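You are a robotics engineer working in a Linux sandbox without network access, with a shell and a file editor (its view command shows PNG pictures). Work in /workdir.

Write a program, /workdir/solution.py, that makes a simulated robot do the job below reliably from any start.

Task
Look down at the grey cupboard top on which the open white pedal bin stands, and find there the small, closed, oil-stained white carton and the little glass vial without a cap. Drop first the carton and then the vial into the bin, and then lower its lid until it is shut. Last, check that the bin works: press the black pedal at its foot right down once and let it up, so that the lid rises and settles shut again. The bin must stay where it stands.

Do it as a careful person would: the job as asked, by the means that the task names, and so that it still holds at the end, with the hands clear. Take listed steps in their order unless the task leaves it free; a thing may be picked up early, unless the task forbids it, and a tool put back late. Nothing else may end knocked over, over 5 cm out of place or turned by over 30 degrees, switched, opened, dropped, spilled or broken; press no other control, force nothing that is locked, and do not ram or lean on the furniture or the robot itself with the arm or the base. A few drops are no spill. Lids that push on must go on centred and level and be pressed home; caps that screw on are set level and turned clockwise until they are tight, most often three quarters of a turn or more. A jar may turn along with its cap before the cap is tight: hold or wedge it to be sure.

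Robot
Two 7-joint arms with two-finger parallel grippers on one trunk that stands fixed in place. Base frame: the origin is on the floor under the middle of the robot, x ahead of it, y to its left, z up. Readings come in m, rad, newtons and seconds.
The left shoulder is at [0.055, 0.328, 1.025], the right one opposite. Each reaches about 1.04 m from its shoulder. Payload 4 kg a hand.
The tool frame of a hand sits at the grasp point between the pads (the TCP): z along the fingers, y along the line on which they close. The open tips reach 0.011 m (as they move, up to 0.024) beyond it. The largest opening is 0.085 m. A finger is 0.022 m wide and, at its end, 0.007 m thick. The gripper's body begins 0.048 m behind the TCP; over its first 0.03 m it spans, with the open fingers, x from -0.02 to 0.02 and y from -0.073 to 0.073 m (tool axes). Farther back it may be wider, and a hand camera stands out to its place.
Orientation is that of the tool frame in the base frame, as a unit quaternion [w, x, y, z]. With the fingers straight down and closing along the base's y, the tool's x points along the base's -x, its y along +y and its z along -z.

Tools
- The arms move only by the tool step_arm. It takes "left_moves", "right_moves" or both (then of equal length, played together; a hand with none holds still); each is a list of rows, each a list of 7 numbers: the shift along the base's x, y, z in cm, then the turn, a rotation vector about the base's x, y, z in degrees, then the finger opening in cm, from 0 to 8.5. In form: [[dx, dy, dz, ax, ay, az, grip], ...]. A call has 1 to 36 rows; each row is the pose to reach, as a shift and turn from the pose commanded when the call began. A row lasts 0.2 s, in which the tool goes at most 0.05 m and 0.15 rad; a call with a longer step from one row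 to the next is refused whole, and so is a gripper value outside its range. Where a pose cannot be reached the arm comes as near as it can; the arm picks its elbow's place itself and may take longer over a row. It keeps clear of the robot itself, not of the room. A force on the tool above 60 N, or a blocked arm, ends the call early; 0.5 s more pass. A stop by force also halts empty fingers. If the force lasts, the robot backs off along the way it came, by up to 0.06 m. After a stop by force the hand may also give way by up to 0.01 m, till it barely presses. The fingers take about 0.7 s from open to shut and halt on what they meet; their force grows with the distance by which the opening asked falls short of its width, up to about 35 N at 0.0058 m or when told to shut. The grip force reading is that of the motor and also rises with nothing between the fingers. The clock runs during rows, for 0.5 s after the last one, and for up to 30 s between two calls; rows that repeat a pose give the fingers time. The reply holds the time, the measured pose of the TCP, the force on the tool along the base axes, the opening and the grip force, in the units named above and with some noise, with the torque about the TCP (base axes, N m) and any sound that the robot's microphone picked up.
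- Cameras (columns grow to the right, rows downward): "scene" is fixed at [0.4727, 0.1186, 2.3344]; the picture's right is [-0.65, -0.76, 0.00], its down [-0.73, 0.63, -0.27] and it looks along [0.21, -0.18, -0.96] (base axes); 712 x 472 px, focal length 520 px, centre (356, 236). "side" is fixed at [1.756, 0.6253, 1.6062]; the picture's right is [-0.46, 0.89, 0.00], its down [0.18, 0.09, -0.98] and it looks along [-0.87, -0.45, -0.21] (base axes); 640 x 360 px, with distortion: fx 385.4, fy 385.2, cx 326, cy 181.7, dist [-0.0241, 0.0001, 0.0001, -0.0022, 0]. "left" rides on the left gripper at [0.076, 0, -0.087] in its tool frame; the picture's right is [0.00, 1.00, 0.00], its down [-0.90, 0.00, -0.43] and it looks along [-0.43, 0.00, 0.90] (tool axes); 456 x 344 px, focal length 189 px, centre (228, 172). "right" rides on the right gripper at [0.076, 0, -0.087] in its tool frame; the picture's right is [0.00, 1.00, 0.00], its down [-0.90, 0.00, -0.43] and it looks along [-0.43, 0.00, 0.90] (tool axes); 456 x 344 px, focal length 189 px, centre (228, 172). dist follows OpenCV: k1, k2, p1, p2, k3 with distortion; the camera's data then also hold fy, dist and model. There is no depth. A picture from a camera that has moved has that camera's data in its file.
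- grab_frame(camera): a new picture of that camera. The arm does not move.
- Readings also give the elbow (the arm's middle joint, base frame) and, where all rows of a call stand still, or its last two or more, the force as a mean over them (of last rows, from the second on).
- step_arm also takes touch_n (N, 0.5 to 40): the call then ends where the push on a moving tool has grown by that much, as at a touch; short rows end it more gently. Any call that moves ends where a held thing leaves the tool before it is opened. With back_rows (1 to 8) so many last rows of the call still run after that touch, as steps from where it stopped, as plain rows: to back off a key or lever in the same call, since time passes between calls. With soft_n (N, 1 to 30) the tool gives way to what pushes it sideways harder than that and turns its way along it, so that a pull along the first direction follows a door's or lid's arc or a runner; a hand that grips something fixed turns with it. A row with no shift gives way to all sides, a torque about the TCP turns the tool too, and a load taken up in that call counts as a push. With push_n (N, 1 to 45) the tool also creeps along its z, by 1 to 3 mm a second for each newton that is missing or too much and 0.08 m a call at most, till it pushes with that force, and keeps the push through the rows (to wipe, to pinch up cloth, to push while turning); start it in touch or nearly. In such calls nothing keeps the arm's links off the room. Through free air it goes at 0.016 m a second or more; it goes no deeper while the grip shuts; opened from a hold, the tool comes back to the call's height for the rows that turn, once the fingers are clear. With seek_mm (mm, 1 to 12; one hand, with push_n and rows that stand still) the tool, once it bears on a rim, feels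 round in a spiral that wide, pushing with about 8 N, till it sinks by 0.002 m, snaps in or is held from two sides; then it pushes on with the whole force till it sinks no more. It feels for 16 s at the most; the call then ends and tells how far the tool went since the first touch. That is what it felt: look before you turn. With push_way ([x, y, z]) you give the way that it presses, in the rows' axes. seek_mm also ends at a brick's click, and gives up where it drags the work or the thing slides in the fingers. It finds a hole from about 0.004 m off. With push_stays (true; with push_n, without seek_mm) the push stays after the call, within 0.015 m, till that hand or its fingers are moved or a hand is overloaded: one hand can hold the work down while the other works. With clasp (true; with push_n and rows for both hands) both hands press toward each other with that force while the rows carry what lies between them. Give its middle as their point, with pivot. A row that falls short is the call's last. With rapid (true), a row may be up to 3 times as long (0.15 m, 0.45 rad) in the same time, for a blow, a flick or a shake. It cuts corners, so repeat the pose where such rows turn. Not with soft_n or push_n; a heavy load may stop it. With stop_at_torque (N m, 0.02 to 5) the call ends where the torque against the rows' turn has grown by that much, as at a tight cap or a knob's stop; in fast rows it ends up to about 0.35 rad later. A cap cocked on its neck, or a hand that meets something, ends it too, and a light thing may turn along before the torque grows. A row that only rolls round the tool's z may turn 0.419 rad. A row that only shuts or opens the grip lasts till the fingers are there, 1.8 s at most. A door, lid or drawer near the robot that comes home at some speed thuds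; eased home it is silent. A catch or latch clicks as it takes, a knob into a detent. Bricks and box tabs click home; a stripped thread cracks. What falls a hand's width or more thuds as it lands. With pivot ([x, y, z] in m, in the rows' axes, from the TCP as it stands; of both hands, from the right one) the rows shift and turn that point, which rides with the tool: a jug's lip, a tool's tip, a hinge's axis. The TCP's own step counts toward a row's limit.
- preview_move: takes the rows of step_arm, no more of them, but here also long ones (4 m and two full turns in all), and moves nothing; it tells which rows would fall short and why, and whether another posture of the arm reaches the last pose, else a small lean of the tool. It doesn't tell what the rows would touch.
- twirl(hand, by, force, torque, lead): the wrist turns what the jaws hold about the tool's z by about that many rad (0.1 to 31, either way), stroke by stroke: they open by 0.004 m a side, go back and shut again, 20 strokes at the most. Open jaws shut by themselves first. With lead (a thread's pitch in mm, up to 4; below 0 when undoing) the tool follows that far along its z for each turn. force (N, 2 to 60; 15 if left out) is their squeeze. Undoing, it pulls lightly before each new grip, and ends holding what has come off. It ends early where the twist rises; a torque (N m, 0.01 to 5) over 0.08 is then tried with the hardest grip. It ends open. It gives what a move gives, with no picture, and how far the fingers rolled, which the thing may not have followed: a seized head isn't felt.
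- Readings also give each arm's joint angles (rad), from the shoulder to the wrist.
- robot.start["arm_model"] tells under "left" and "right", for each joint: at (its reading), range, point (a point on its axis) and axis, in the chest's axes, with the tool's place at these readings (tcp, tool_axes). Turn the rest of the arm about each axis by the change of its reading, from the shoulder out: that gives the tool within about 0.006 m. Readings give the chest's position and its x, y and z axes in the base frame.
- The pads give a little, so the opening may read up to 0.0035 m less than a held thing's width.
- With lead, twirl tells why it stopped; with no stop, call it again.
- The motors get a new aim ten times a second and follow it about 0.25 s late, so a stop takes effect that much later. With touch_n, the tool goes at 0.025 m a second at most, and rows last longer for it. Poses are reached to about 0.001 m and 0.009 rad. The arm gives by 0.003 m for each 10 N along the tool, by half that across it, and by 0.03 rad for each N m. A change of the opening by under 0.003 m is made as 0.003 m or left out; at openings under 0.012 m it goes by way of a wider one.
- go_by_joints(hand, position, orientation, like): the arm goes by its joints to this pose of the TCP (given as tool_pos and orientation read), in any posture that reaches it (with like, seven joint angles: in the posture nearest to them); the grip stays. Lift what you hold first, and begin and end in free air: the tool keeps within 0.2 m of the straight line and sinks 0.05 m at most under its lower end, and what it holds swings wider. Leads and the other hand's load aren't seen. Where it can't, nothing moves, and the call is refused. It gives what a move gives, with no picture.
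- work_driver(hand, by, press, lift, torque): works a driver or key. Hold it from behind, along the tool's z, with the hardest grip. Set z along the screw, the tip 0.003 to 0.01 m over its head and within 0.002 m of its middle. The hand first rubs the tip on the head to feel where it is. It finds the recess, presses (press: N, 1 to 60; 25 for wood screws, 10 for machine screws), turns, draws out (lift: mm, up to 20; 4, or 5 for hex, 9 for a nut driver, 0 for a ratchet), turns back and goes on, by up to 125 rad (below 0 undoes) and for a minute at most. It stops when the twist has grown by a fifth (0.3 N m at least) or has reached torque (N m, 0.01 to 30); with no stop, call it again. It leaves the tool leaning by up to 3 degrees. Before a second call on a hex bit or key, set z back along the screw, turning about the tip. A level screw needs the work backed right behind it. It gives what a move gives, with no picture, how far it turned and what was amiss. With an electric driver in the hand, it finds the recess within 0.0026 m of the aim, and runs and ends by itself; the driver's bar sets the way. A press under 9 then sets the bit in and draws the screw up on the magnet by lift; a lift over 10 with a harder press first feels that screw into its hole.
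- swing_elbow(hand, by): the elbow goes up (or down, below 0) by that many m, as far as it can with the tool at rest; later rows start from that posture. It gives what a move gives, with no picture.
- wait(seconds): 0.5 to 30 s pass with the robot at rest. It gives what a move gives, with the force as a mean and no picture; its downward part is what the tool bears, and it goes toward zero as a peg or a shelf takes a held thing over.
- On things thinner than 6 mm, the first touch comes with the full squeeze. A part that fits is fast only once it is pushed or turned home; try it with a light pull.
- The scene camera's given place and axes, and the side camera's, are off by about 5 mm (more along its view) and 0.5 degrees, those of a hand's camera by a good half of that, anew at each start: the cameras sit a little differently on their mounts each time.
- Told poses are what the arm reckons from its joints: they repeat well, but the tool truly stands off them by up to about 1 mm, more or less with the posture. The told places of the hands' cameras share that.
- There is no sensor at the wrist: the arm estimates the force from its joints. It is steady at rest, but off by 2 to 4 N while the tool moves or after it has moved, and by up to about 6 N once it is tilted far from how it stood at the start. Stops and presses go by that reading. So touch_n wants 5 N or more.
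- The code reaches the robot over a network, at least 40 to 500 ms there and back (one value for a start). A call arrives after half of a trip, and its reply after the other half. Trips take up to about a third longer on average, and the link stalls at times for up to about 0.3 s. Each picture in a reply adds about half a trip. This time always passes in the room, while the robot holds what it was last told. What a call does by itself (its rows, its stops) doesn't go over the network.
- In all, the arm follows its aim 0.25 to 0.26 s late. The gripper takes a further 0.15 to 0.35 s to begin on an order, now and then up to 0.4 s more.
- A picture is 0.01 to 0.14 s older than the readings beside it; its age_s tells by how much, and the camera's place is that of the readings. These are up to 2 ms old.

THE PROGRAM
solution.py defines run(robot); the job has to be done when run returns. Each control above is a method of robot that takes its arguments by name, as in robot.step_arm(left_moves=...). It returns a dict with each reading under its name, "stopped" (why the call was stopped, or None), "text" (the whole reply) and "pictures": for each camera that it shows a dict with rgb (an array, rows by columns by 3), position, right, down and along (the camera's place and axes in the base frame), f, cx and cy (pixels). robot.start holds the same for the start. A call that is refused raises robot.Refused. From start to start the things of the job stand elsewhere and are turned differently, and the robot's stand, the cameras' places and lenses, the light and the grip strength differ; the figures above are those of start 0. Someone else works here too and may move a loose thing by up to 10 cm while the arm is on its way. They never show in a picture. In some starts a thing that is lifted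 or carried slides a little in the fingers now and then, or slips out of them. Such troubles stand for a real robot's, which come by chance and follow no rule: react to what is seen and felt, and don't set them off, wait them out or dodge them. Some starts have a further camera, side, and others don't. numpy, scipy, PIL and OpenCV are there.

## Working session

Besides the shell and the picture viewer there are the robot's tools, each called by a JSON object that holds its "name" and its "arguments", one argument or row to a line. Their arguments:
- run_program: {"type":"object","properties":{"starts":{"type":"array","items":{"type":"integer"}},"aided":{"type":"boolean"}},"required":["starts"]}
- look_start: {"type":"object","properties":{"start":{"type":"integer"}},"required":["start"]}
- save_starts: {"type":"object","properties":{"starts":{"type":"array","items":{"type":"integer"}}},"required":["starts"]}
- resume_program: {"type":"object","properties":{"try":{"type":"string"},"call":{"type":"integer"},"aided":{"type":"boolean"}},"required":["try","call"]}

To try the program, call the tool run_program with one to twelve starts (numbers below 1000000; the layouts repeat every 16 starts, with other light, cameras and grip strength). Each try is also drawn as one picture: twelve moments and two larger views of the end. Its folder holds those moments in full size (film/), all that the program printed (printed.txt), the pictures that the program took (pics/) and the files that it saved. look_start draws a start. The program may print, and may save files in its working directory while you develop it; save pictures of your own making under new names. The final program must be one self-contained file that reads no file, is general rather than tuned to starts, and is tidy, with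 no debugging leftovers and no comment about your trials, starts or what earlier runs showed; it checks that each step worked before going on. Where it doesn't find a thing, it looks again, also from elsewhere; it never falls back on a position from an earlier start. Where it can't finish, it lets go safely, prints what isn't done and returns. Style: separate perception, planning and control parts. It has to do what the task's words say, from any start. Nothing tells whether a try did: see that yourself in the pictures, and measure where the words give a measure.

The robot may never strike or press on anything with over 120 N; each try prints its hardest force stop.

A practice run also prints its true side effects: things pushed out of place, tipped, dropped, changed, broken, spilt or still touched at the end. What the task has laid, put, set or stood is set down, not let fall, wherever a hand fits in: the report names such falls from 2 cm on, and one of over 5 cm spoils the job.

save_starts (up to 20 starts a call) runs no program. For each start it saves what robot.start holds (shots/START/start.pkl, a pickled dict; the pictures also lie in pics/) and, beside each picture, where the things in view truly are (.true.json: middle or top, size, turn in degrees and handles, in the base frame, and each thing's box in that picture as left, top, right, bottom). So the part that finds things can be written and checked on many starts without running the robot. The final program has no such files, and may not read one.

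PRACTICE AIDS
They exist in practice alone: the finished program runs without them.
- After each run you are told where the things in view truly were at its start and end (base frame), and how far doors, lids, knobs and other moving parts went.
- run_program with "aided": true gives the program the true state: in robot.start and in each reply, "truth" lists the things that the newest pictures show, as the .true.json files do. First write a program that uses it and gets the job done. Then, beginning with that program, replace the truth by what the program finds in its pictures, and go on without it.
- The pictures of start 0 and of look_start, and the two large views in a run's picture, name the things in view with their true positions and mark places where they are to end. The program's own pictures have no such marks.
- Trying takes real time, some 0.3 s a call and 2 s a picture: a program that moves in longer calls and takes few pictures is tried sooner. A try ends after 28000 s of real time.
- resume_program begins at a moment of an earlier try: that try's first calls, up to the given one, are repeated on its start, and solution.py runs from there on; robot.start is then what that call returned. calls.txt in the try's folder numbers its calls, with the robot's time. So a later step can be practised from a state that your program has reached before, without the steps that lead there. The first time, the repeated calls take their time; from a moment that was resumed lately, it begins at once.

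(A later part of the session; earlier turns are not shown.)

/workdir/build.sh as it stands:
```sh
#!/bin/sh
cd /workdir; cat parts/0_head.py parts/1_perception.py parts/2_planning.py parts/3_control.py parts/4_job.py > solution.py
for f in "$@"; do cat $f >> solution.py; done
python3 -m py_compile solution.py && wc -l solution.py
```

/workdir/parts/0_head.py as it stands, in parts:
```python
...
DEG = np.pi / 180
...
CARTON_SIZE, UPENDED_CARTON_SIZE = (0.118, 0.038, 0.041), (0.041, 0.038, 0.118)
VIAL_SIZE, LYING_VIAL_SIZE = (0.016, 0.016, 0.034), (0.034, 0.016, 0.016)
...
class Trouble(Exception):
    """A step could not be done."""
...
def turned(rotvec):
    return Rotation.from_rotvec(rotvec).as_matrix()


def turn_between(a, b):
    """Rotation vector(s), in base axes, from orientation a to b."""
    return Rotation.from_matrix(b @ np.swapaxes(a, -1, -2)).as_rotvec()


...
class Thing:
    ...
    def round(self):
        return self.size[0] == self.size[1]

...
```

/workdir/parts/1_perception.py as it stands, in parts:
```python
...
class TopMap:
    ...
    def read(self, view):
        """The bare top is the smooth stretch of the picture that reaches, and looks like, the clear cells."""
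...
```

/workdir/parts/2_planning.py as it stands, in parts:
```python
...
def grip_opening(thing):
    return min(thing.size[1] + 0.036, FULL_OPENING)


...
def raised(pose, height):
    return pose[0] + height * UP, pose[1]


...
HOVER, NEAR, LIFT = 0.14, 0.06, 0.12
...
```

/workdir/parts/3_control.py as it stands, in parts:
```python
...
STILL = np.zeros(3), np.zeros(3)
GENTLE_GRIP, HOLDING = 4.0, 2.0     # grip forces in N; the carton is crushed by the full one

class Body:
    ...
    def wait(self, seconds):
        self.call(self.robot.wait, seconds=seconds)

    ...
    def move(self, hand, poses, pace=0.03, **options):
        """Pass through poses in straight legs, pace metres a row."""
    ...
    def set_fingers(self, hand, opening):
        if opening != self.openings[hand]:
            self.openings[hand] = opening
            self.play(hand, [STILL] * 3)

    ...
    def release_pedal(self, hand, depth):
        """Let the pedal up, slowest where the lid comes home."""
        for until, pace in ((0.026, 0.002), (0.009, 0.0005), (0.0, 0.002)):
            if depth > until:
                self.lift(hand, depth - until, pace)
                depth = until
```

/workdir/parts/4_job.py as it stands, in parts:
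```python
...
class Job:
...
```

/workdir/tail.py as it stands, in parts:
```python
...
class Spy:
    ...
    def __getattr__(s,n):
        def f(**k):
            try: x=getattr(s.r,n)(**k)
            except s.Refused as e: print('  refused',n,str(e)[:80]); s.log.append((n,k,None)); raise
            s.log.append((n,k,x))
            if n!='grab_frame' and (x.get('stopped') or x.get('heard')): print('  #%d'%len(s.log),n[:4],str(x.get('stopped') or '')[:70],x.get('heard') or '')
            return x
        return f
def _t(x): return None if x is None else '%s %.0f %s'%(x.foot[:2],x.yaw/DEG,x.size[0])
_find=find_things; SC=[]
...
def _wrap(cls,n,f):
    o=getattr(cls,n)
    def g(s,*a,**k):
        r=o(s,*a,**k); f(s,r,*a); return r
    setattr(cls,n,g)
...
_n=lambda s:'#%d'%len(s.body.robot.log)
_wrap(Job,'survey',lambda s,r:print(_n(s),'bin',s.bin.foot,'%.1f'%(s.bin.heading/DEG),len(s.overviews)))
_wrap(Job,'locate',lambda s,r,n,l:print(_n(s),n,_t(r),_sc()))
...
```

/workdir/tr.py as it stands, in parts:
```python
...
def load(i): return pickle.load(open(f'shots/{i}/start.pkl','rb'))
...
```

{"name": "run_program", "arguments": {
  "starts": [24,25,26,28,29,30,31,32,33,34,35,36]
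}}

```text
start 24: the program ran to its end; ended at 344 s after 119 calls; force stops 0; side effects: none; picture: runs/013_start24/film.png
truly, at the start (base frame, m): oil-stained carton middle [0.613, 0.313, 0.88], turned 113.0 degrees; bin top [0.679, -0.07, 0.884], turned -135.0 degrees; capless vial middle [0.632, -0.391, 0.877], turned -175.0 degrees; pedal bin lid middle [0.784, -0.175, 1.334], turned to 94.0 degrees (shut 0.0, open 94.0); pedal middle [0.573, 0.036, 0.899], turned to -0.0 degrees (shut 0.0, open 6.0); carton lid middle [0.613, 0.313, 0.902], turned to -0.0 degrees (shut 0.0, open 165.0); pedal bin middle [0.679, -0.07, 1.032], turned -135.0 degrees
truly, at the end (base frame, m): oil-stained carton middle [0.728, -0.085, 0.904], turned 61.0 degrees; bin top [0.679, -0.07, 0.884], turned -135.0 degrees; pedal bin lid middle [0.678, -0.069, 1.223], turned to -0.0 degrees (shut 0.0, open 94.0); pedal middle [0.573, 0.036, 0.899], turned to -0.0 degrees (shut 0.0, open 6.0)
truly, parts that move: pedal bin lid turns from 0 (shut) to 94 (open) degrees: 94 at the start, -0 to 94 on the way, -0 at the end; pedal turns from 0 (shut) to 6 (open) degrees: -0 at the start, -0 to 6.5 on the way, -0 at the end; carton lid turns from 0 (shut) to 165 (open) degrees: -0 at the start, -0 to -0 on the way, -0 at the end; sample box lid turns from 0 (shut) to 115 (open) degrees: -0 at the start, -0 to -0 on the way, -0 at the end
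#25 bin [ 0.681 -0.072  0.86 ] 134.0 4
#29 carton [0.613 0.313] 23 0.118 0.76/0.32/0.30 - 0.73/0.32 0.66/0.28/0.25 0.27/0.27 0.75
#32 carton left cost 1.4 [ 0.19  0.08 -0.98]
#43 grip [-0.6  0.6  0. ] 0.76 0.69 w 0.0372 5.0
  #48 step  thud
#50 carry True True
#53 inside True
#59 vial [ 0.634 -0.393] 0 0.016 0.80/0.27 - 0.68 0.45 0.71 0.72/0.36/0.31
#62 vial right cost 1.5 [ 0.18 -0.1  -0.98]
#68 grip [-1.5  0.6  0. ] 0.81 0.77 w 0.0156 29.9
  #73 step  thud
#75 carry True True
#78 inside True
#82 lid right cost 2.1 [ 0.63  0.65 -0.42]
#101 pedal right cost 1.7 [ 0.4  -0.41 -0.82]
  #104 step  click
pedal 0.052 True
  #111 step  thud
The job is done.

start 25: the program ran to its end; ended at 292 s after 117 calls; force stops 0; side effects: none; picture: runs/013_start25/film.png
truly, at the start (base frame, m): oil-stained carton middle [0.579, 0.329, 0.88], turned -20.0 degrees; bin top [0.663, -0.02, 0.884], turned -135.0 degrees; capless vial middle [0.62, -0.394, 0.877], turned 41.0 degrees; pedal bin lid middle [0.768, -0.125, 1.334], turned to 94.0 degrees (shut 0.0, open 94.0); pedal middle [0.557, 0.086, 0.899], turned to -0.0 degrees (shut 0.0, open 6.0); carton lid middle [0.579, 0.329, 0.902], turned to -0.0 degrees (shut 0.0, open 165.0)
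truly, at the end (base frame, m): oil-stained carton middle [0.705, 0.01, 0.903], turned 55.0 degrees; bin top [0.663, -0.02, 0.884], turned -135.0 degrees; pedal bin lid middle [0.662, -0.019, 1.223], turned to -0.0 degrees (shut 0.0, open 94.0); pedal middle [0.557, 0.086, 0.899], turned to -0.0 degrees (shut 0.0, open 6.0)
truly, parts that move: pedal bin lid turns from 0 (shut) to 94 (open) degrees: 94 at the start, -0 to 94 on the way, -0 at the end; pedal turns from 0 (shut) to 6 (open) degrees: -0 at the start, -0 to 6.5 on the way, -0 at the end; carton lid turns from 0 (shut) to 165 (open) degrees: -0 at the start, -0 to 0.7 on the way, 0.6 at the end; sample box lid turns from 0 (shut) to 115 (open) degrees: -0 at the start, -0 to -0 on the way, -0 at the end
#24 bin [ 0.664 -0.021  0.86 ] 134.6 4
#28 carton [0.579 0.33 ] 70 0.118 0.56/0.26 - 0.79/0.79 0.78/0.29/0.28 0.33/0.27/0.27 0.68
#32 carton left cost 2.0 [-0.14 -0.38 -0.91]
#43 grip [-0.  -1.2  0. ] 0.69 0.76/0.76 w 0.0372 10.0
  #48 step  thud
#50 carry True True
#53 inside True
#59 vial [ 0.622 -0.393] 0 0.016 0.80/0.29 0.51/0.32 0.28 0.27 0.70/0.25 0.71
#62 vial right cost 2.0 [ 0.11 -0.39 -0.91]
#68 grip [-1.5 -0.8  0. ] 0.84 0.82 w 0.0155 34.9
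  #73 step  thud
#75 carry True True
#78 inside True
#82 lid right cost 2.1 [ 0.62  0.66 -0.42]
#100 pedal left cost 4.3 [-0.04 -0.42 -0.91]
  #103 step  click
pedal 0.052 True
  #110 step  thud
The job is done.

start 26: the program ran to its end; ended at 345 s after 121 calls; force stops 0; side effects: none; picture: runs/013_start26/film.png
truly, at the start (base frame, m): oil-stained carton middle [0.656, 0.25, 0.88], turned -153.0 degrees; capless vial middle [0.601, -0.289, 0.877], turned -92.0 degrees; pedal bin lid middle [0.785, -0.117, 1.334], turned to 94.0 degrees (shut 0.0, open 94.0); pedal middle [0.574, 0.094, 0.899], turned to -0.0 degrees (shut 0.0, open 6.0); carton lid middle [0.656, 0.25, 0.902], turned to -0.0 degrees (shut 0.0, open 165.0)
truly, at the end (base frame, m): capless vial middle [0.738, 0.045, 0.891], turned -90.0 degrees; pedal bin lid middle [0.679, -0.011, 1.223], turned to -0.0 degrees (shut 0.0, open 94.0); pedal middle [0.574, 0.094, 0.899], turned to -0.0 degrees (shut 0.0, open 6.0); spray bottle trigger middle [0.42, -0.828, 1.045], turned to -0.0 degrees (shut 0.0, open 20.0)
truly, parts that move: pedal bin lid turns from 0 (shut) to 94 (open) degrees: 94 at the start, -0 to 94 on the way, -0 at the end; pedal turns from 0 (shut) to 6 (open) degrees: -0 at the start, -0 to 6.5 on the way, -0 at the end; carton lid turns from 0 (shut) to 165 (open) degrees: -0 at the start, -0 to -0 on the way, -0 at the end; spray bottle trigger turns from 0 (shut) to 20 (open) degrees: -0 at the start, -0 to -0 on the way, -0 at the end; sample box lid turns from 0 (shut) to 115 (open) degrees: -0 at the start, -0 to -0 on the way, -0 at the end
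#24 bin [ 0.68  -0.012  0.861] 134.0 4
#28 carton [0.659 0.251] 117 0.118 0.44/0.36/0.26 0.27 0.77/0.74/0.28 0.29 0.32/0.25 0.84/0.29
#31 carton left cost 1.5 [ 0.1  -0.18 -0.98]
#42 grip [-1.8 -0.3  0. ] 0.82/0.76 0.85/0.85 w 0.0373 5.5
  #47 step  thud
#49 carry True True
#52 inside True
#56 vial [ 0.604 -0.29 ] 0 0.016 0.75 0.80/0.74/0.26 0.29 0.33 0.67/0.37/0.37 0.78
#65 vial right cost 1.4 [ 0.  0. -1.]
#71 grip [-1.2 -0.8  0. ] 0.80 0.81 w 0.0157 34.6
  #76 step  thud
#78 carry True True
#81 inside True
#85 lid right cost 2.1 [ 0.63  0.65 -0.42]
#103 pedal left cost 1.8 [ 0.4  -0.41 -0.82]
  #106 step  click
pedal 0.056 True
The job is done.

start 28: the program ran to its end; ended at 374 s after 126 calls; force stops 0; side effects: none; picture: runs/013_start28/film.png
truly, at the start (base frame, m): oil-stained carton middle [0.649, 0.278, 0.88], turned -60.0 degrees; bin top [0.68, -0.045, 0.884], turned -135.0 degrees; capless vial middle [0.645, -0.342, 0.877], turned -20.0 degrees; pedal bin lid middle [0.785, -0.15, 1.334], turned to 94.0 degrees (shut 0.0, open 94.0); pedal middle [0.574, 0.061, 0.899], turned to -0.0 degrees (shut 0.0, open 6.0); carton lid middle [0.649, 0.278, 0.902], turned to -0.0 degrees (shut 0.0, open 165.0)
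truly, at the end (base frame, m): oil-stained carton middle [0.731, -0.028, 0.903], turned 40.0 degrees; bin top [0.68, -0.045, 0.884], turned -135.0 degrees; capless vial middle [0.694, -0.044, 0.891], turned -101.0 degrees; pedal bin lid middle [0.679, -0.044, 1.223], turned to -0.0 degrees (shut 0.0, open 94.0); pedal middle [0.574, 0.061, 0.899], turned to -0.0 degrees (shut 0.0, open 6.0)
truly, parts that move: pedal bin lid turns from 0 (shut) to 94 (open) degrees: 94 at the start, -0 to 94 on the way, -0 at the end; pedal turns from 0 (shut) to 6 (open) degrees: -0 at the start, -0 to 6.5 on the way, -0 at the end; carton lid turns from 0 (shut) to 165 (open) degrees: -0 at the start, -0 to -0 on the way, 0 at the end
#24 bin [ 0.681 -0.044  0.859] 134.6 4
#28 carton [0.651 0.279] 30 0.118 0.48/0.29 - - 0.36/0.33 0.33/0.27 0.67
#31 carton left cost 1.4 [ 0.18  0.1  -0.98]
#42 grip [-1.8  1.   0. ] 0.52 0.77 w 0.0371 5.3
  #47 step  thud
#49 carry True True
#52 inside True
#56 vial [ 0.648 -0.342] 0 0.016 0.55/0.31/0.26 - - - 0.75/0.45/0.27 0.70
#65 vial right cost 1.9 [ 0.19 -0.08 -0.98]
#71 grip [-2.4 -0.2  0. ] 0.85 0.78 w 0.0155 22.7
  #76 step  thud
#78 carry True True
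#84 inside False
#90 lid right cost 2.1 [ 0.62  0.66 -0.42]
#109 pedal left cost 1.8 [ 0.4  -0.41 -0.82]
  #112 step  click
pedal 0.052 True
The job is done.

start 29: the program ran to its end; ended at 338 s after 134 calls; force stops 0; side effects: none; picture: runs/013_start29/film.png
truly, at the start (base frame, m): oil-stained carton middle [0.661, 0.691, 0.88], turned -97.0 degrees; capless vial middle [0.674, -0.048, 0.877], turned -162.0 degrees; pedal bin lid middle [0.815, 0.175, 1.334], turned to 94.0 degrees (shut 0.0, open 94.0); pedal middle [0.604, 0.386, 0.899], turned to -0.0 degrees (shut 0.0, open 6.0); spray bottle trigger middle [0.52, -0.628, 1.045], turned to -0.0 degrees (shut 0.0, open 20.0); sponge middle [0.52, -0.518, 0.836]; spray bottle middle [0.52, -0.665, 0.955], turned -90.0 degrees
truly, at the end (base frame, m): oil-stained carton middle [0.729, 0.274, 0.903], turned 70.0 degrees; bin top [0.71, 0.28, 0.884], turned -135.0 degrees; capless vial middle [0.783, 0.284, 0.929], turned -93.0 degrees; pedal bin lid middle [0.709, 0.281, 1.223], turned to -0.0 degrees (shut 0.0, open 94.0); pedal middle [0.604, 0.386, 0.899], turned to -0.0 degrees (shut 0.0, open 6.0); spray bottle trigger middle [0.52, -0.628, 1.045], turned to -0.0 degrees (shut 0.0, open 20.0)
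truly, parts that move: pedal bin lid turns from 0 (shut) to 94 (open) degrees: 94 at the start, -0 to 94 on the way, -0 at the end; pedal turns from 0 (shut) to 6 (open) degrees: -0 at the start, -0 to 6.5 on the way, -0 at the end; spray bottle trigger turns from 0 (shut) to 20 (open) degrees: -0 at the start, -0 to -0 on the way, -0 at the end; carton lid turns from 0 (shut) to 165 (open) degrees: -0 at the start, -0 to 0.1 on the way, 0.1 at the end; sample box lid turns from 0 (shut) to 115 (open) degrees: -0 at the start, -0 to -0 on the way, -0 at the end
#23 bin [0.713 0.28  0.861] 135.1 4
#27 carton [0.662 0.692] 174 0.118 0.53 0.62/0.31/0.27 0.69/0.69 0.70/0.34/0.32 0.27/0.26 0.72
#30 carton left cost 2.5 [ 0.22  0.15 -0.96]
#41 grip [-0.3 -0.9  0. ] 0.77 0.84/0.84 w 0.0373 5.9
  #43 step stopped in row 9 (left hand): the held thing left the tool; the comman thud
#46 carry False False
#50 carton [0.721 0.656] 11 0.118 0.43/0.29 0.57
#53 carton left cost 1.4 [ 0.4   0.08 -0.91]
#62 grip [ 1.  -1.6  0. ] 0.66 0.35 w 0.0429 6.0
  #67 step  thud, thud
#69 carry True True
#72 inside True
#76 vial [ 0.676 -0.048] 0 0.016 0.56/0.30/0.29 0.51 - - 0.79 0.74
#79 vial left cost 1.5 [ 0.35 -0.21 -0.91]
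#85 grip [-0.5 -0.4  0. ] 0.78 0.83 w 0.0155 22.6
  #90 step  thud
#92 carry True True
#95 inside False
#101 lid left cost 5.8 [ 0.86  0.5  -0.02]
#118 pedal left cost 2.0 [ 0.15 -0.4  -0.91]
  #121 step  click
pedal 0.052 True
  #128 step  thud
The job is done.

start 30: the program ran to its end; ended at 323 s after 122 calls; force stops 0; side effects: none; picture: runs/013_start30/film.png
truly, at the start (base frame, m): oil-stained carton middle [0.699, 0.396, 0.88], turned -136.0 degrees; capless vial middle [0.688, -0.423, 0.877], turned 0.0 degrees; pedal bin lid middle [0.825, -0.175, 1.334], turned to 94.0 degrees (shut 0.0, open 94.0); pedal middle [0.614, 0.036, 0.899], turned to -0.0 degrees (shut 0.0, open 6.0); carton lid middle [0.699, 0.396, 0.902], turned to -0.0 degrees (shut 0.0, open 165.0)
truly, at the end (base frame, m): oil-stained carton middle [0.729, -0.124, 0.904], turned -173.0 degrees; pedal bin lid middle [0.719, -0.069, 1.223], turned to -0.0 degrees (shut 0.0, open 94.0); pedal middle [0.614, 0.036, 0.899], turned to -0.0 degrees (shut 0.0, open 6.0)
truly, parts that move: pedal bin lid turns from 0 (shut) to 94 (open) degrees: 94 at the start, -0 to 94 on the way, -0 at the end; pedal turns from 0 (shut) to 6 (open) degrees: -0 at the start, -0 to 6.5 on the way, -0 at the end; carton lid turns from 0 (shut) to 165 (open) degrees: -0 at the start, -0 to -0 on the way, -0 at the end; sample box lid turns from 0 (shut) to 115 (open) degrees: -0 at the start, -0 to -0 on the way, -0 at the end
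#25 bin [ 0.72  -0.071  0.859] 134.0 4
#29 carton [0.701 0.395] 135 0.118 0.65/0.38/0.26 - 0.57/0.25 0.57/0.30/0.30 0.35 0.61
#32 carton left cost 1.6 [ 0.15 -0.15 -0.98]
#43 grip [-2. -1.  0.] 0.66 0.64 w 0.0371 5.6
  #48 step  thud
#50 carry True True
#56 inside True
#61 vial [ 0.691 -0.421] 0 0.016 0.75/0.41 0.74 0.35/0.32/0.26 0.42 0.68/0.40 0.74
#64 vial right cost 1.9 [ 0.21 -0.03 -0.98]
#70 grip [-1.6 -0.4  0. ] 0.76 0.61 w 0.0155 23.8
  #75 step  thud
#77 carry True True
#80 inside True
#86 lid right cost 2.1 [ 0.63  0.65 -0.42]
#104 pedal left cost 1.8 [ 0.4  -0.41 -0.82]
  #107 step  click
pedal 0.056 True
  #115 step  thud
The job is done.

start 31: the program ran to its end; ended at 323 s after 118 calls; force stops 0; side effects: none; picture: runs/013_start31/film.png
truly, at the start (base frame, m): oil-stained carton middle [0.551, 0.416, 0.88], turned 128.0 degrees; bin top [0.63, 0.136, 0.884], turned -135.0 degrees; capless vial middle [0.585, -0.144, 0.877], turned 76.0 degrees; pedal bin lid middle [0.735, 0.031, 1.334], turned to 94.0 degrees (shut 0.0, open 94.0); pedal middle [0.524, 0.242, 0.899], turned to -0.0 degrees (shut 0.0, open 6.0); carton lid middle [0.551, 0.416, 0.902], turned to -0.0 degrees (shut 0.0, open 165.0); spray bottle trigger middle [0.37, -0.678, 1.045], turned to -0.0 degrees (shut 0.0, open 20.0); sample box lid middle [0.608, -0.45, 0.868], turned to -0.0 degrees (shut 0.0, open 115.0); sponge middle [0.37, -0.568, 0.836]; pedal bin middle [0.63, 0.136, 1.032], turned -135.0 degrees; lidded sample box middle [0.61, -0.45, 0.843], turned -94.0 degrees; flip-off cap middle [0.59, -0.595, 0.856], turned -90.0 degrees; spray bottle middle [0.37, -0.715, 0.955], turned -90.0 degrees; green-capped vial middle [0.59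, -0.595, 0.837], turned -90.0 degrees
truly, at the end (base frame, m): bin top [0.63, 0.136, 0.884], turned -135.0 degrees; capless vial middle [0.55, 0.158, 0.891], turned 80.0 degrees; pedal bin lid middle [0.629, 0.137, 1.223], turned to -0.0 degrees (shut 0.0, open 94.0); pedal middle [0.524, 0.242, 0.899], turned to -0.0 degrees (shut 0.0, open 6.0); spray bottle trigger middle [0.37, -0.678, 1.045], turned to -0.0 degrees (shut 0.0, open 20.0)
truly, parts that move: pedal bin lid turns from 0 (shut) to 94 (open) degrees: 94 at the start, -0 to 94 on the way, -0 at the end; pedal turns from 0 (shut) to 6 (open) degrees: -0 at the start, -0 to 6.5 on the way, -0 at the end; carton lid turns from 0 (shut) to 165 (open) degrees: -0 at the start, -0 to -0 on the way, -0 at the end; spray bottle trigger turns from 0 (shut) to 20 (open) degrees: -0 at the start, -0 to -0 on the way, -0 at the end; sample box lid turns from 0 (shut) to 115 (open) degrees: -0 at the start, -0 to -0 on the way, -0 at the end
#25 bin [0.63  0.137 0.859] 135.6 4
#29 carton [0.55  0.415] 37 0.118 0.57 0.47/0.39/0.26 0.76/0.76/0.29 0.37 - 0.76/0.75
#32 carton left cost 0.8 [ 0.  0. -1.]
#43 grip [ 1.9 -0.5  0. ] 0.47/0.47 0.80/0.79 w 0.0372 6.2
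  #48 step  thud
#50 carry True True
#53 inside True
#57 vial [ 0.586 -0.147] 0 0.016 0.81/0.45/0.38 0.61/0.33/0.31 - - - 0.74
#60 vial left cost 1.1 [ 0.3  -0.27 -0.91]
#66 grip [-0.6  1.1  0. ] 0.80 0.82 w 0.0157 25.8
  #71 step  thud
#73 carry True True
#76 inside True
#82 lid right cost 2.0 [ 0.61  0.67 -0.42]
#101 pedal left cost 1.7 [ 0.41 -0.4  -0.82]
  #104 step  click
pedal 0.052 True
The job is done.

start 32: the program ran to its end; ended at 326 s after 116 calls; force stops 0; side effects: none; picture: runs/013_start32/film.png
truly, at the start (base frame, m): oil-stained carton middle [0.62, 0.297, 0.88], turned 140.0 degrees; bin top [0.692, -0.02, 0.884], turned -135.0 degrees; capless vial middle [0.65, -0.382, 0.877], turned 141.0 degrees; pedal bin lid middle [0.797, -0.125, 1.334], turned to 94.0 degrees (shut 0.0, open 94.0); pedal middle [0.586, 0.086, 0.899], turned to -0.0 degrees (shut 0.0, open 6.0); carton lid middle [0.62, 0.297, 0.902], turned to -0.0 degrees (shut 0.0, open 165.0)
truly, at the end (base frame, m): oil-stained carton middle [0.742, -0.005, 0.904], turned 88.0 degrees; bin top [0.692, -0.02, 0.884], turned -135.0 degrees; pedal bin lid middle [0.691, -0.019, 1.223], turned to -0.0 degrees (shut 0.0, open 94.0); pedal middle [0.586, 0.086, 0.899], turned to -0.0 degrees (shut 0.0, open 6.0)
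truly, parts that move: pedal bin lid turns from 0 (shut) to 94 (open) degrees: 94 at the start, -0 to 94 on the way, -0 at the end; pedal turns from 0 (shut) to 6 (open) degrees: -0 at the start, -0 to 6.5 on the way, -0 at the end; carton lid turns from 0 (shut) to 165 (open) degrees: -0 at the start, -0 to -0 on the way, -0 at the end; sample box lid turns from 0 (shut) to 115 (open) degrees: -0 at the start, -0 to -0 on the way, -0 at the end
#24 bin [ 0.694 -0.019  0.859] 135.4 4
#28 carton [0.621 0.297] 50 0.118 0.85/0.33/0.26 - 0.83/0.83 0.64/0.30 0.33/0.27 0.80
#31 carton left cost 1.4 [ 0.  0. -1.]
#42 grip [-2.5 -1.9  0. ] 0.78 0.71/0.71 w 0.0372 5.0
  #47 step  thud
#49 carry True True
#52 inside True
#58 vial [ 0.652 -0.383] 0 0.016 0.73/0.33/0.32 0.78/0.28 0.39 - 0.71/0.33 0.72
#61 vial right cost 1.8 [ 0.21 -0.02 -0.98]
#67 grip [-1.5  1.   0. ] 0.82 0.62 w 0.0155 37.5
  #72 step  thud
#74 carry True True
#77 inside False
#81 lid right cost 2.0 [ 0.62  0.67 -0.42]
#99 pedal left cost 2.0 [ 0.15 -0.4  -0.91]
  #102 step  click
pedal 0.052 True
The job is done.

start 33: the program ran to its end; ended at 304 s after 123 calls; force stops 0; side effects: none; picture: runs/013_start33/film.png
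truly, at the start (base frame, m): oil-stained carton middle [0.606, -0.112, 0.88], turned 74.0 degrees; capless vial middle [0.619, -0.713, 0.877], turned -113.0 degrees; pedal bin lid middle [0.785, -0.465, 1.334], turned to 94.0 degrees (shut 0.0, open 94.0); pedal middle [0.574, -0.254, 0.899], turned to -0.0 degrees (shut 0.0, open 6.0); pedal bin middle [0.68, -0.36, 1.032], turned -135.0 degrees; carton lid middle [0.606, -0.112, 0.902], turned to -0.0 degrees (shut 0.0, open 165.0)
truly, at the end (base frame, m): oil-stained carton middle [0.729, -0.337, 0.904], turned 83.0 degrees; pedal bin lid middle [0.679, -0.359, 1.223], turned to -0.0 degrees (shut 0.0, open 94.0); pedal middle [0.574, -0.254, 0.899], turned to -0.0 degrees (shut 0.0, open 6.0)
truly, parts that move: pedal bin lid turns from 0 (shut) to 94 (open) degrees: 94 at the start, -0 to 94 on the way, -0 at the end; pedal turns from 0 (shut) to 6 (open) degrees: -0 at the start, -0 to 6.5 on the way, -0 at the end; carton lid turns from 0 (shut) to 165 (open) degrees: -0 at the start, -0 to 0.1 on the way, -0 at the end; sample box lid turns from 0 (shut) to 115 (open) degrees: -0 at the start, -0 to -0 on the way, -0 at the end
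#27 bin [ 0.684 -0.362  0.861] 135.0 4
#32 carton [ 0.609 -0.111] 165 0.118 0.55/0.33/0.32 0.48/0.37 0.52/0.31 0.73/0.34 0.79/0.33 0.86
#40 carton right cost 0.7 [ 0.  0. -1.]
#51 grip [-3.2  0.5  0. ] 0.79 0.83/0.82 w 0.0372 5.8
  #56 step  thud
#58 carry True True
#61 inside True
#65 vial [ 0.62  -0.713] 0 0.016 - 0.74/0.74/0.30 - 0.45/0.31/0.28 0.64/0.25 0.75
#68 vial right cost 1.1 [ 0.34 -0.23 -0.91]
#74 grip [ 0.1 -0.5  0. ] 0.80 0.82 w 0.0151 33.8
  #79 step  thud
#81 carry True True
#84 inside True
#88 lid right cost 4.6 [ 0.71  0.71 -0.  ]
  #93 step  thud
#105 pedal right cost 1.7 [ 0.41 -0.41 -0.82]
  #108 step  click
pedal 0.052 True
  #115 step  thud
The job is done.

start 34: the program ran to its end; ended at 333 s after 119 calls; force stops 0; side effects: none; picture: runs/013_start34/film.png
truly, at the start (base frame, m): oil-stained carton middle [0.585, 0.474, 0.88], turned 59.0 degrees; capless vial middle [0.595, -0.211, 0.877], turned -83.0 degrees; pedal bin lid middle [0.74, -0.025, 1.334], turned to 94.0 degrees (shut 0.0, open 94.0); pedal middle [0.529, 0.186, 0.899], turned to -0.0 degrees (shut 0.0, open 6.0); carton lid middle [0.585, 0.474, 0.902], turned to -0.0 degrees (shut 0.0, open 165.0); pedal bin middle [0.635, 0.08, 1.032], turned -135.0 degrees
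truly, at the end (base frame, m): oil-stained carton middle [0.679, 0.067, 0.904], turned 67.0 degrees; bin top [0.635, 0.08, 0.884], turned -135.0 degrees; capless vial middle [0.588, 0.119, 0.891], turned -127.0 degrees; pedal bin lid middle [0.634, 0.081, 1.223], turned to -0.0 degrees (shut 0.0, open 94.0); pedal middle [0.529, 0.186, 0.899], turned to -0.0 degrees (shut 0.0, open 6.0); spray bottle trigger middle [0.52, -0.828, 1.045], turned to -0.0 degrees (shut 0.0, open 20.0)
truly, parts that move: pedal bin lid turns from 0 (shut) to 94 (open) degrees: 94 at the start, -0 to 94 on the way, -0 at the end; pedal turns from 0 (shut) to 6 (open) degrees: -0 at the start, -0 to 6.5 on the way, -0 at the end; carton lid turns from 0 (shut) to 165 (open) degrees: -0 at the start, -0 to -0 on the way, -0 at the end; spray bottle trigger turns from 0 (shut) to 20 (open) degrees: -0 at the start, -0 to -0 on the way, -0 at the end; front dust flap turns from 0 (shut) to 150 (open) degrees: -0 at the start, -0 to -0 on the way, -0 at the end; sample box lid turns from 0 (shut) to 115 (open) degrees: -0 at the start, -0 to -0 on the way, -0 at the end
#26 bin [0.636 0.08  0.859] 134.3 4
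#30 carton [0.584 0.473] 149 0.118 0.38/0.28/0.28 0.34/0.32 0.70 0.25 0.31/0.31 0.72
#33 carton left cost 1.0 [ 0.  0. -1.]
#44 grip [2.1 0.6 0. ] 0.65 0.61 w 0.0371 4.8
  #49 step  thud
#51 carry True True
#54 inside True
#58 vial [ 0.597 -0.213] 0 0.016 0.83/0.54/0.29 0.50/0.30/0.27 0.32 0.31 0.68/0.28 0.79
#61 vial left cost 1.6 [ 0.29 -0.29 -0.91]
#67 grip [-0.9  0.3  0. ] 0.84 0.83 w 0.0157 28.7
  #72 step  thud
#74 carry True True
#77 inside False
#83 lid right cost 2.4 [ 0.63  0.65 -0.42]
#102 pedal left cost 1.8 [ 0.29 -0.3  -0.91]
  #105 step  click
pedal 0.052 True
  #112 step  thud
The job is done.

start 35: the program ran to its end; ended at 318 s after 120 calls; force stops 0; side effects: none; picture: runs/013_start35/film.png
truly, at the start (base frame, m): oil-stained carton middle [0.609, 0.379, 0.88], turned 143.0 degrees; capless vial middle [0.664, -0.311, 0.877], turned -65.0 degrees; pedal bin lid middle [0.785, -0.181, 1.334], turned to 94.0 degrees (shut 0.0, open 94.0); pedal middle [0.574, 0.03, 0.899], turned to -0.0 degrees (shut 0.0, open 6.0); carton lid middle [0.609, 0.379, 0.902], turned to -0.0 degrees (shut 0.0, open 165.0); pedal bin middle [0.68, -0.076, 1.032], turned -135.0 degrees
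truly, at the end (base frame, m): oil-stained carton middle [0.726, -0.107, 0.904], turned 53.0 degrees; bin top [0.68, -0.076, 0.884], turned -135.0 degrees; pedal bin lid middle [0.679, -0.075, 1.223], turned to -0.0 degrees (shut 0.0, open 94.0); pedal middle [0.574, 0.03, 0.899], turned to -0.0 degrees (shut 0.0, open 6.0)
truly, parts that move: pedal bin lid turns from 0 (shut) to 94 (open) degrees: 94 at the start, -0 to 94 on the way, -0 at the end; pedal turns from 0 (shut) to 6 (open) degrees: -0 at the start, -0 to 6.5 on the way, -0 at the end; carton lid turns from 0 (shut) to 165 (open) degrees: -0 at the start, -0 to -0 on the way, -0 at the end; sample box lid turns from 0 (shut) to 115 (open) degrees: -0 at the start, -0 to -0 on the way, -0 at the end
#25 bin [ 0.68  -0.076  0.859] 134.4 4
#29 carton [0.608 0.379] 53 0.118 0.62/0.27 - - 0.64/0.31 0.35 0.79
#32 carton left cost 1.4 [ 0.12  0.17 -0.98]
#44 grip [-0.9  0.3  0. ] 0.67 0.77 w 0.0367 13.7
  #49 step  thud
#51 carry True True
#54 inside True
#60 vial [ 0.665 -0.311] 0 0.016 0.33 0.69/0.50/0.42 - 0.82 0.73/0.35 0.77
#63 vial right cost 1.7 [ 0.21  0.01 -0.98]
#69 grip [-1.2 -0.9  0. ] 0.77 0.65 w 0.0156 23.5
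  #74 step  thud
#76 carry True True
#79 inside True
#83 lid right cost 2.3 [ 0.63  0.65 -0.42]
#102 pedal right cost 1.7 [ 0.4  -0.41 -0.82]
  #105 step  click
pedal 0.052 True
The job is done.

start 36: the program ran to its end; ended at 338 s after 121 calls; force stops 0; side effects: none; picture: runs/013_start36/film.png
truly, at the start (base frame, m): oil-stained carton middle [0.626, 0.443, 0.88], turned 84.0 degrees; capless vial middle [0.643, -0.25, 0.877], turned 169.0 degrees; pedal bin lid middle [0.785, -0.119, 1.334], turned to 94.0 degrees (shut 0.0, open 94.0); pedal middle [0.574, 0.092, 0.899], turned to -0.0 degrees (shut 0.0, open 6.0); carton lid middle [0.626, 0.443, 0.902], turned to -0.0 degrees (shut 0.0, open 165.0)
truly, at the end (base frame, m): oil-stained carton middle [0.728, -0.041, 0.904], turned 59.0 degrees; bin top [0.68, -0.014, 0.884], turned -135.0 degrees; capless vial middle [0.771, -0.037, 0.891], turned 60.0 degrees; pedal bin lid middle [0.679, -0.013, 1.223], turned to -0.0 degrees (shut 0.0, open 94.0); pedal middle [0.574, 0.092, 0.899], turned to -0.0 degrees (shut 0.0, open 6.0); spray bottle trigger middle [0.42, -0.828, 1.045], turned to -0.0 degrees (shut 0.0, open 20.0)
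truly, parts that move: pedal bin lid turns from 0 (shut) to 94 (open) degrees: 94 at the start, -0 to 94 on the way, -0 at the end; pedal turns from 0 (shut) to 6 (open) degrees: -0 at the start, -0 to 6.5 on the way, -0 at the end; carton lid turns from 0 (shut) to 165 (open) degrees: -0 at the start, -0 to -0 on the way, -0 at the end; spray bottle trigger turns from 0 (shut) to 20 (open) degrees: -0 at the start, -0 to -0 on the way, -0 at the end; sample box lid turns from 0 (shut) to 115 (open) degrees: -0 at the start, -0 to -0 on the way, -0 at the end
#24 bin [ 0.681 -0.014  0.86 ] 134.6 4
#28 carton [0.627 0.442] 174 0.118 0.69 - 0.75/0.75/0.31 0.64/0.32/0.26 - 0.72/0.72
#31 carton left cost 1.3 [ 0.21 -0.02 -0.98]
#42 grip [-1.6  0.2  0. ] 0.71/0.71 0.79 w 0.0371 4.7
  #47 step  thud
#49 carry True True
#52 inside True
#58 vial [ 0.645 -0.248] 0 0.016 - 0.35/0.27/0.26 - 0.35/0.32 0.72/0.41/0.31 0.71
#61 vial right cost 1.6 [ 0.2  -0.05 -0.98]
#67 grip [-1.3 -1.2  0. ] 0.78 0.62 w 0.0156 28.7
  #72 step  thud
#74 carry True True
#80 inside False
#86 lid right cost 2.0 [ 0.62  0.66 -0.42]
#104 pedal left cost 1.8 [ 0.4  -0.41 -0.82]
  #107 step  click
pedal 0.052 True
  #114 step  thud
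The job is done.
```

```bash
cd /workdir && cat > g1.py <<'E'
import pickle,glob,numpy as np,sys
for r in sorted(glob.glob('runs/013*')):
    st,L=pickle.load(open(r+'/log.pkl','rb')); out=[]
    for i,(n,k,x) in enumerate(L):
        if n=='step_arm':
            h='left' if 'left_moves' in k else 'right'; m=k[h+'_moves']; g=m[0][6]
            if 2<g<4.5 and (len(m)==3 or out and len(out)<99) : out.append('%s%.1f:%.1f/%.1f'%('' if len(m)==3 else 'm',g,x[h+'_width']*1000,x[h+'_grasp_force']))
    print(r[-2:],' '.join(out))
E
python3 g1.py; python3 - <<'E'
import pickle,numpy as np
np.set_printoptions(precision=3,suppress=True,linewidth=200)
st,L=pickle.load(open('/workdir/runs/013_start33/log.pkl','rb'))
for i in list(range(88,95))+list(range(106,117)):
    n,k,x=L[i]
    if n=='step_arm': print(i+1,len(k['right_moves']),np.array(k['right_moves'][-1]).round(1),np.array(x['right_tool_pos']),x['right_contact_force'],x.get('heard'),x['clock'])
E
```

```text
Traceback (most recent call last):
  File "/workdir/g1.py", line 3, in <module>
    st,L=pickle.load(open(r+'/log.pkl','rb')); out=[]
                     ~~~~^^^^^^^^^^^^^^^^^^^
FileNotFoundError: [Errno 2] No such file or directory: 'runs/013_start24/log.pkl'
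Traceback (most recent call last):
  File "<stdin>", line 3, in <module>
FileNotFoundError: [Errno 2] No such file or directory: '/workdir/runs/013_start33/log.pkl'
```

```bash
cd /workdir && ls runs/013_start24 runs/013_start33 runs/006_start4; find / -name "log.pkl" -newer build.sh 2>/dev/null | head; tail -12 solution.py; cat runs/013_start33/printed.txt | tail -3
```

```text
runs/006_start4:
calls.txt
film
film.png
log.pkl
pics
printed.txt
solution.py

runs/013_start24:
calls.txt
film
film.png
pics
printed.txt
solution.py

runs/013_start33:
calls.txt
film
film.png
pics
printed.txt
solution.py
_wrap(Job,'begin_work',lambda s,r,w,m:print(_n(s),w,r.hand,'cost %.1f'%r.cost,r.poses[0][1][:,2].round(2)))
_wrap(Job,'pick_up',lambda s,r,p,t:print(_n(s),'grip',r and ((r[0]-p.poses[2][0])*1000).round(1),_sc(),'w',s.body.state[p.hand+'_width'],s.body.state[p.hand+'_grasp_force']))
_wrap(Job,'carry',lambda s,r,*a:print(_n(s),'carry',bool(r[0]),bool(r[1])))
_wrap(Job,'shows_in_bin',lambda s,r,n:print(_n(s),'inside',r))
_wrap(Body,'press_pedal',lambda s,r,h:print('pedal %.3f'%r[0],r[1]))
def _slim(x): return x and dict(x,pictures={c:{k:v for k,v in p.items() if k!='rgb'} for c,p in (x.get('pictures') or {}).items()})
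_run=run
def run(robot):
    spy=Spy(robot)
    try: _run(spy)
    finally:
        if not getattr(robot,'offline',0): pickle.dump((_slim(robot.start),[(n,k,_slim(x)) for n,k,x in spy.log]),open('log.pkl','wb'))
pedal 0.052 True
  #115 step  thud
The job is done.
```

```bash
cd /workdir && python3 - <<'E'
s=open('tail.py').read()
s=s.replace("if not getattr(robot,'offline',0):","if type(robot).__name__!='Replay':")
s=s.replace("print('  #%d'%len(s.log),n[:4],str(x.get('stopped') or '')[:70],x.get('heard') or '')","print('[%d%s %s]'%(len(s.log),' '+x['stopped'][11:60] if x.get('stopped') else '',x.get('heard') or ''),end=' ')")
a=s.index("_wrap(Job,'survey'"); b=s.index("def _slim")
s=s[:a]+'''def _p(*a): print(*a,end='; ')
def _last():
    r=SC[-1] if SC else ''; n=len(SC); SC.clear(); return '%s(%d)'%(r.split('/')[0],n)
_wrap(Job,'survey',lambda s,r:_p('bin %.3f %.3f %.3f %.1f'%(*s.bin.foot,s.bin.heading/DEG)))
_wrap(Job,'locate',lambda s,r,n,l:_p(_n(s),n,_t(r),_last()))
_wrap(Job,'begin_work',lambda s,r,w,m:_p(_n(s),w[0],r.hand[0],'%.1f'%r.cost))
_wrap(Job,'pick_up',lambda s,r,p,t:_p('grip' if r else 'NOGRIP',' '.join(x.split('/')[0] for x in SC),SC.clear() or '','%.1fN'%s.body.state[p.hand+'_grasp_force']))
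_wrap(Job,'carry',lambda s,r,*a:r[0] or _p('LOST',bool(r[1])))
_wrap(Job,'shows_in_bin',lambda s,r,n:r or _p('unseen'))
'''+s[b:]
s=s.replace("'%s %.0f %s'%(x.foot[:2],x.yaw/DEG,x.size[0])","'%.3f %.3f %.0f%s'%(*x.foot[:2],x.yaw/DEG,'' if x.size in (CARTON_SIZE,VIAL_SIZE) else ' ALT')")
open('tail.py','w').write(s)
E
./build.sh tail.py
```

```text
1478 solution.py
```

{"name": "run_program", "arguments": {
  "starts": [33,35,25]
}}

```text
start 33: the program ran to its end; ended at 327 s after 123 calls; force stops 0; side effects: none; picture: runs/014_start33/film.png
truly, at the start (base frame, m): oil-stained carton middle [0.606, -0.112, 0.88], turned 74.0 degrees; capless vial middle [0.619, -0.713, 0.877], turned -113.0 degrees; pedal bin lid middle [0.785, -0.465, 1.334], turned to 94.0 degrees (shut 0.0, open 94.0); pedal middle [0.574, -0.254, 0.899], turned to -0.0 degrees (shut 0.0, open 6.0); pedal bin middle [0.68, -0.36, 1.032], turned -135.0 degrees; carton lid middle [0.606, -0.112, 0.902], turned to -0.0 degrees (shut 0.0, open 165.0)
truly, at the end (base frame, m): oil-stained carton middle [0.726, -0.355, 0.904], turned 87.0 degrees; pedal bin lid middle [0.679, -0.359, 1.223], turned to -0.0 degrees (shut 0.0, open 94.0); pedal middle [0.574, -0.254, 0.899], turned to -0.0 degrees (shut 0.0, open 6.0)
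truly, parts that move: pedal bin lid turns from 0 (shut) to 94 (open) degrees: 94 at the start, -0 to 94 on the way, -0 at the end; pedal turns from 0 (shut) to 6 (open) degrees: -0 at the start, -0 to 6.5 on the way, -0 at the end; carton lid turns from 0 (shut) to 165 (open) degrees: -0 at the start, -0 to -0 on the way, -0 at the end; sample box lid turns from 0 (shut) to 115 (open) degrees: -0 at the start, -0 to -0 on the way, -0 at the end
bin 0.684 -0.362 0.861 135.4; #32 carton 0.609 -0.112 165 0.87(6); #40 c r 0.7; grip 0.81 0.82  5.1N; [56 thud] #65 vial 0.620 -0.713 0 0.76(6); #68 v r 1.1; grip 0.79 0.82  33.7N; [79 thud] #88 l r 4.9; #105 p r 1.7; [108 click] The job is done.

start 35: the program ran to its end; ended at 331 s after 120 calls; force stops 0; side effects: none; picture: runs/014_start35/film.png
truly, at the start (base frame, m): oil-stained carton middle [0.609, 0.379, 0.88], turned 143.0 degrees; capless vial middle [0.664, -0.311, 0.877], turned -65.0 degrees; pedal bin lid middle [0.785, -0.181, 1.334], turned to 94.0 degrees (shut 0.0, open 94.0); pedal middle [0.574, 0.03, 0.899], turned to -0.0 degrees (shut 0.0, open 6.0); carton lid middle [0.609, 0.379, 0.902], turned to -0.0 degrees (shut 0.0, open 165.0); pedal bin middle [0.68, -0.076, 1.032], turned -135.0 degrees
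truly, at the end (base frame, m): oil-stained carton middle [0.719, -0.097, 0.904], turned 58.0 degrees; bin top [0.68, -0.076, 0.884], turned -135.0 degrees; pedal bin lid middle [0.679, -0.075, 1.223], turned to -0.0 degrees (shut 0.0, open 94.0); pedal middle [0.574, 0.03, 0.899], turned to -0.0 degrees (shut 0.0, open 6.0)
truly, parts that move: pedal bin lid turns from 0 (shut) to 94 (open) degrees: 94 at the start, -0 to 94 on the way, -0 at the end; pedal turns from 0 (shut) to 6 (open) degrees: -0 at the start, -0 to 6.5 on the way, -0 at the end; carton lid turns from 0 (shut) to 165 (open) degrees: -0 at the start, -0 to -0 on the way, -0 at the end; sample box lid turns from 0 (shut) to 115 (open) degrees: -0 at the start, -0 to -0 on the way, -0 at the end
bin 0.680 -0.076 0.859 134.4; #29 carton 0.608 0.378 53 0.79(6); #32 c l 1.4; grip 0.67 0.73  4.1N; [49 thud] #60 vial 0.665 -0.311 0 0.78(6); #63 v r 1.7; grip 0.77 0.75  24.2N; [74 thud, thud] #83 l r 2.4; #102 p r 1.7; [105 click] [112 thud] The job is done.

start 25: the program ran to its end; ended at 320 s after 117 calls; force stops 0; side effects: none; picture: runs/014_start25/film.png
truly, at the start (base frame, m): oil-stained carton middle [0.579, 0.329, 0.88], turned -20.0 degrees; bin top [0.663, -0.02, 0.884], turned -135.0 degrees; capless vial middle [0.62, -0.394, 0.877], turned 41.0 degrees; pedal bin lid middle [0.768, -0.125, 1.334], turned to 94.0 degrees (shut 0.0, open 94.0); pedal middle [0.557, 0.086, 0.899], turned to -0.0 degrees (shut 0.0, open 6.0); carton lid middle [0.579, 0.329, 0.902], turned to -0.0 degrees (shut 0.0, open 165.0)
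truly, at the end (base frame, m): oil-stained carton middle [0.699, 0.019, 0.903], turned 75.0 degrees; bin top [0.663, -0.02, 0.884], turned -135.0 degrees; pedal bin lid middle [0.662, -0.019, 1.223], turned to -0.0 degrees (shut 0.0, open 94.0); pedal middle [0.557, 0.086, 0.899], turned to -0.0 degrees (shut 0.0, open 6.0)
truly, parts that move: pedal bin lid turns from 0 (shut) to 94 (open) degrees: 94 at the start, -0 to 94 on the way, -0 at the end; pedal turns from 0 (shut) to 6 (open) degrees: -0 at the start, -0 to 6.5 on the way, -0 at the end; carton lid turns from 0 (shut) to 165 (open) degrees: -0 at the start, -0 to -0 on the way, -0 at the end; rear dust flap turns from 0 (shut) to 150 (open) degrees: -0 at the start, -0 to -0 on the way, 0 at the end; sample box lid turns from 0 (shut) to 115 (open) degrees: -0 at the start, -0 to -0 on the way, -0 at the end
bin 0.663 -0.021 0.861 134.2; #28 carton 0.580 0.328 69 0.65(6); #31 c l 1.8; grip 0.66 0.77  8.5N; [47 thud] #58 vial 0.621 -0.393 0 0.72(6); #61 v r 1.8; grip 0.80 0.61  35.1N; [72 thud] #81 l r 2.2; #99 p l 4.3; [102 click] The job is done.
```

```bash
cd /workdir && sed -i 's/013\*/014*/' g1.py && python3 g1.py; python3 - <<'E'
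import pickle,numpy as np
np.set_printoptions(precision=3,suppress=True,linewidth=200)
st,L=pickle.load(open('/workdir/runs/014_start33/log.pkl','rb'))
for i in list(range(88,95))+list(range(106,117)):
    n,k,x=L[i]
    if n=='step_arm': print(i+1,len(k['right_moves']),np.array(k['right_moves'][-1]).round(1),np.array(x['right_tool_pos']),x['right_contact_force'],x.get('heard'),x['clock'])
E
```

```text
25 4.4:44.5/0.1 4.1:41.3/0.2 3.8:38.5/0.1 3.5:37.2/8.5 m3.5:37.2/9.1 m3.5:37.2/8.8 m3.5:37.2/9.4 3.5:37.2/7.5
33 4.4:44.5/0.0 4.1:41.1/0.0 3.8:38.5/0.1 3.5:37.2/5.1 m3.5:37.2/4.5 m3.5:37.2/5.0 m3.5:37.2/4.9 m3.5:37.2/4.7
35 4.4:44.4/0.0 4.1:41.1/0.1 3.8:38.4/0.1 3.5:37.2/4.1 m3.5:37.2/4.3 m3.5:37.2/4.0 3.2:37.2/12.3 m3.2:37.2/12.2 3.2:36.7/12.6
89 3 [0. 0. 0. 0. 0. 0. 7.] [ 0.632 -0.62   1.335] [-0.1, 0.4, -0.9] None 237.1
90 36 [ -0.2  19.    4.4 -54.8  -4.5 -16.8   7. ] [ 0.631 -0.43   1.378] [-1.7, -0.8, -1.8] None 245.0
91 28 [ -4.5  16.   -6.1 -43.3 -14.1 -37.1   7. ] [ 0.586 -0.27   1.317] [1.5, -0.7, -1.0] None 251.2
92 16 [-1.1  1.1 -5.2 -7.6 -7.3 -0.   7. ] [ 0.575 -0.26   1.265] [0.5, 0.2, 0.5] None 255.0
93 32 [-0.3  0.3 -4.2 -3.6 -3.8 -0.1  7. ] [ 0.572 -0.257  1.224] [-0.7, 0.4, 1.7] None 262.0
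94 6 [-7.2  5.  -1.9 -0.2 -0.2  0.   7. ] [ 0.5   -0.207  1.205] [0.4, -0.9, 1.0] None 263.8
107 6 [ 4.9 -4.8 -9.9 -0.2 -0.   0.2  0. ] [ 0.57  -0.249  0.943] [-0.5, -1.1, 2.1] None 292.3
108 14 [-0. -0. -4.  0.  0.  0.  0.] [ 0.57  -0.249  0.908] [-2.1, -0.9, 11.4] click 295.7
109 2 [-0.  -0.  -0.4  0.   0.   0.   0. ] [ 0.57  -0.249  0.903] [-0.9, -1.7, 9.3] None 296.6
110 2 [-0.  -0.  -0.4  0.   0.   0.   0. ] [ 0.57  -0.249  0.902] [-2.3, -2.5, 16.0] None 297.6
111 2 [-0.  -0.  -0.4  0.   0.   0.   0. ] [ 0.57  -0.249  0.902] [-4.4, -2.8, 23.4] None 298.6
114 14 [0.  0.  2.6 0.  0.  0.  0. ] [ 0.569 -0.248  0.921] [-4.2, -0.8, 8.5] None 302.2
115 34 [0.  0.  1.7 0.  0.  0.  0. ] [ 0.569 -0.248  0.934] [-0.8, -0.6, 0.4] None 309.6
116 5 [0.  0.  0.9 0.  0.  0.  0. ] [ 0.57  -0.248  0.943] [-1.6, -1.0, -0.5] None 311.2
117 5 [-5.   4.7  9.8  0.1  0.2 -0.1  0. ] [ 0.52  -0.201  1.041] [0.4, -1.3, 0.8] None 312.8
```

```bash
cd /workdir && python3 - <<'E'
p='parts/3_control.py'; s=open(p).read()
s=s.replace("GENTLE_GRIP, HOLDING = 4.0, 2.0 ","GENTLE_GRIP, HOLDING = 3.0, 1.0 ")
s=s.replace("((0.026, 0.002), (0.009, 0.0005), (0.0, 0.002))","((0.026, 0.002), (0.019, 0.0005), (0.0105, 0.00025), (0.0, 0.002))")
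open(p,'w').write(s)
E
cat > drop.py <<'E'
DROP=['vial']; STOP_AFTER='vial'
_carry=Job.carry
def _drop(s,plan,thing,grip):
    if thing.name not in DROP: return _carry(s,plan,thing,grip)
    DROP.remove(thing.name); b=s.body; h=plan.hand
    share=np.random.default_rng(int(thing.foot[1]*1e4)%1000).uniform(-0.3,0.9); _p('DROP %.2f'%share)
    a=raised(grip,LIFT); e=plan.poses[-3]
    if share<0: b.move(h,[raised(grip,LIFT*(1+2*share))])
    else: b.move(h,[a,(a[0]+share*(e[0]-a[0]),turned(share*turn_between(a[1],e[1]))@a[1])])
    b.set_fingers(h,grip_opening(thing)); b.move(h,[a if share<0 else e]); b.wait(4)
    return False,False
Job.carry=_drop
_disp=Job.dispose
def _d(s,name):
    if name=='carton' and 'carton' not in DROP: return
    _disp(s,name)
    if name==STOP_AFTER: raise Trouble('test end')
Job.dispose=_d
E
./build.sh tail.py drop.py
```

```text
1496 solution.py
```

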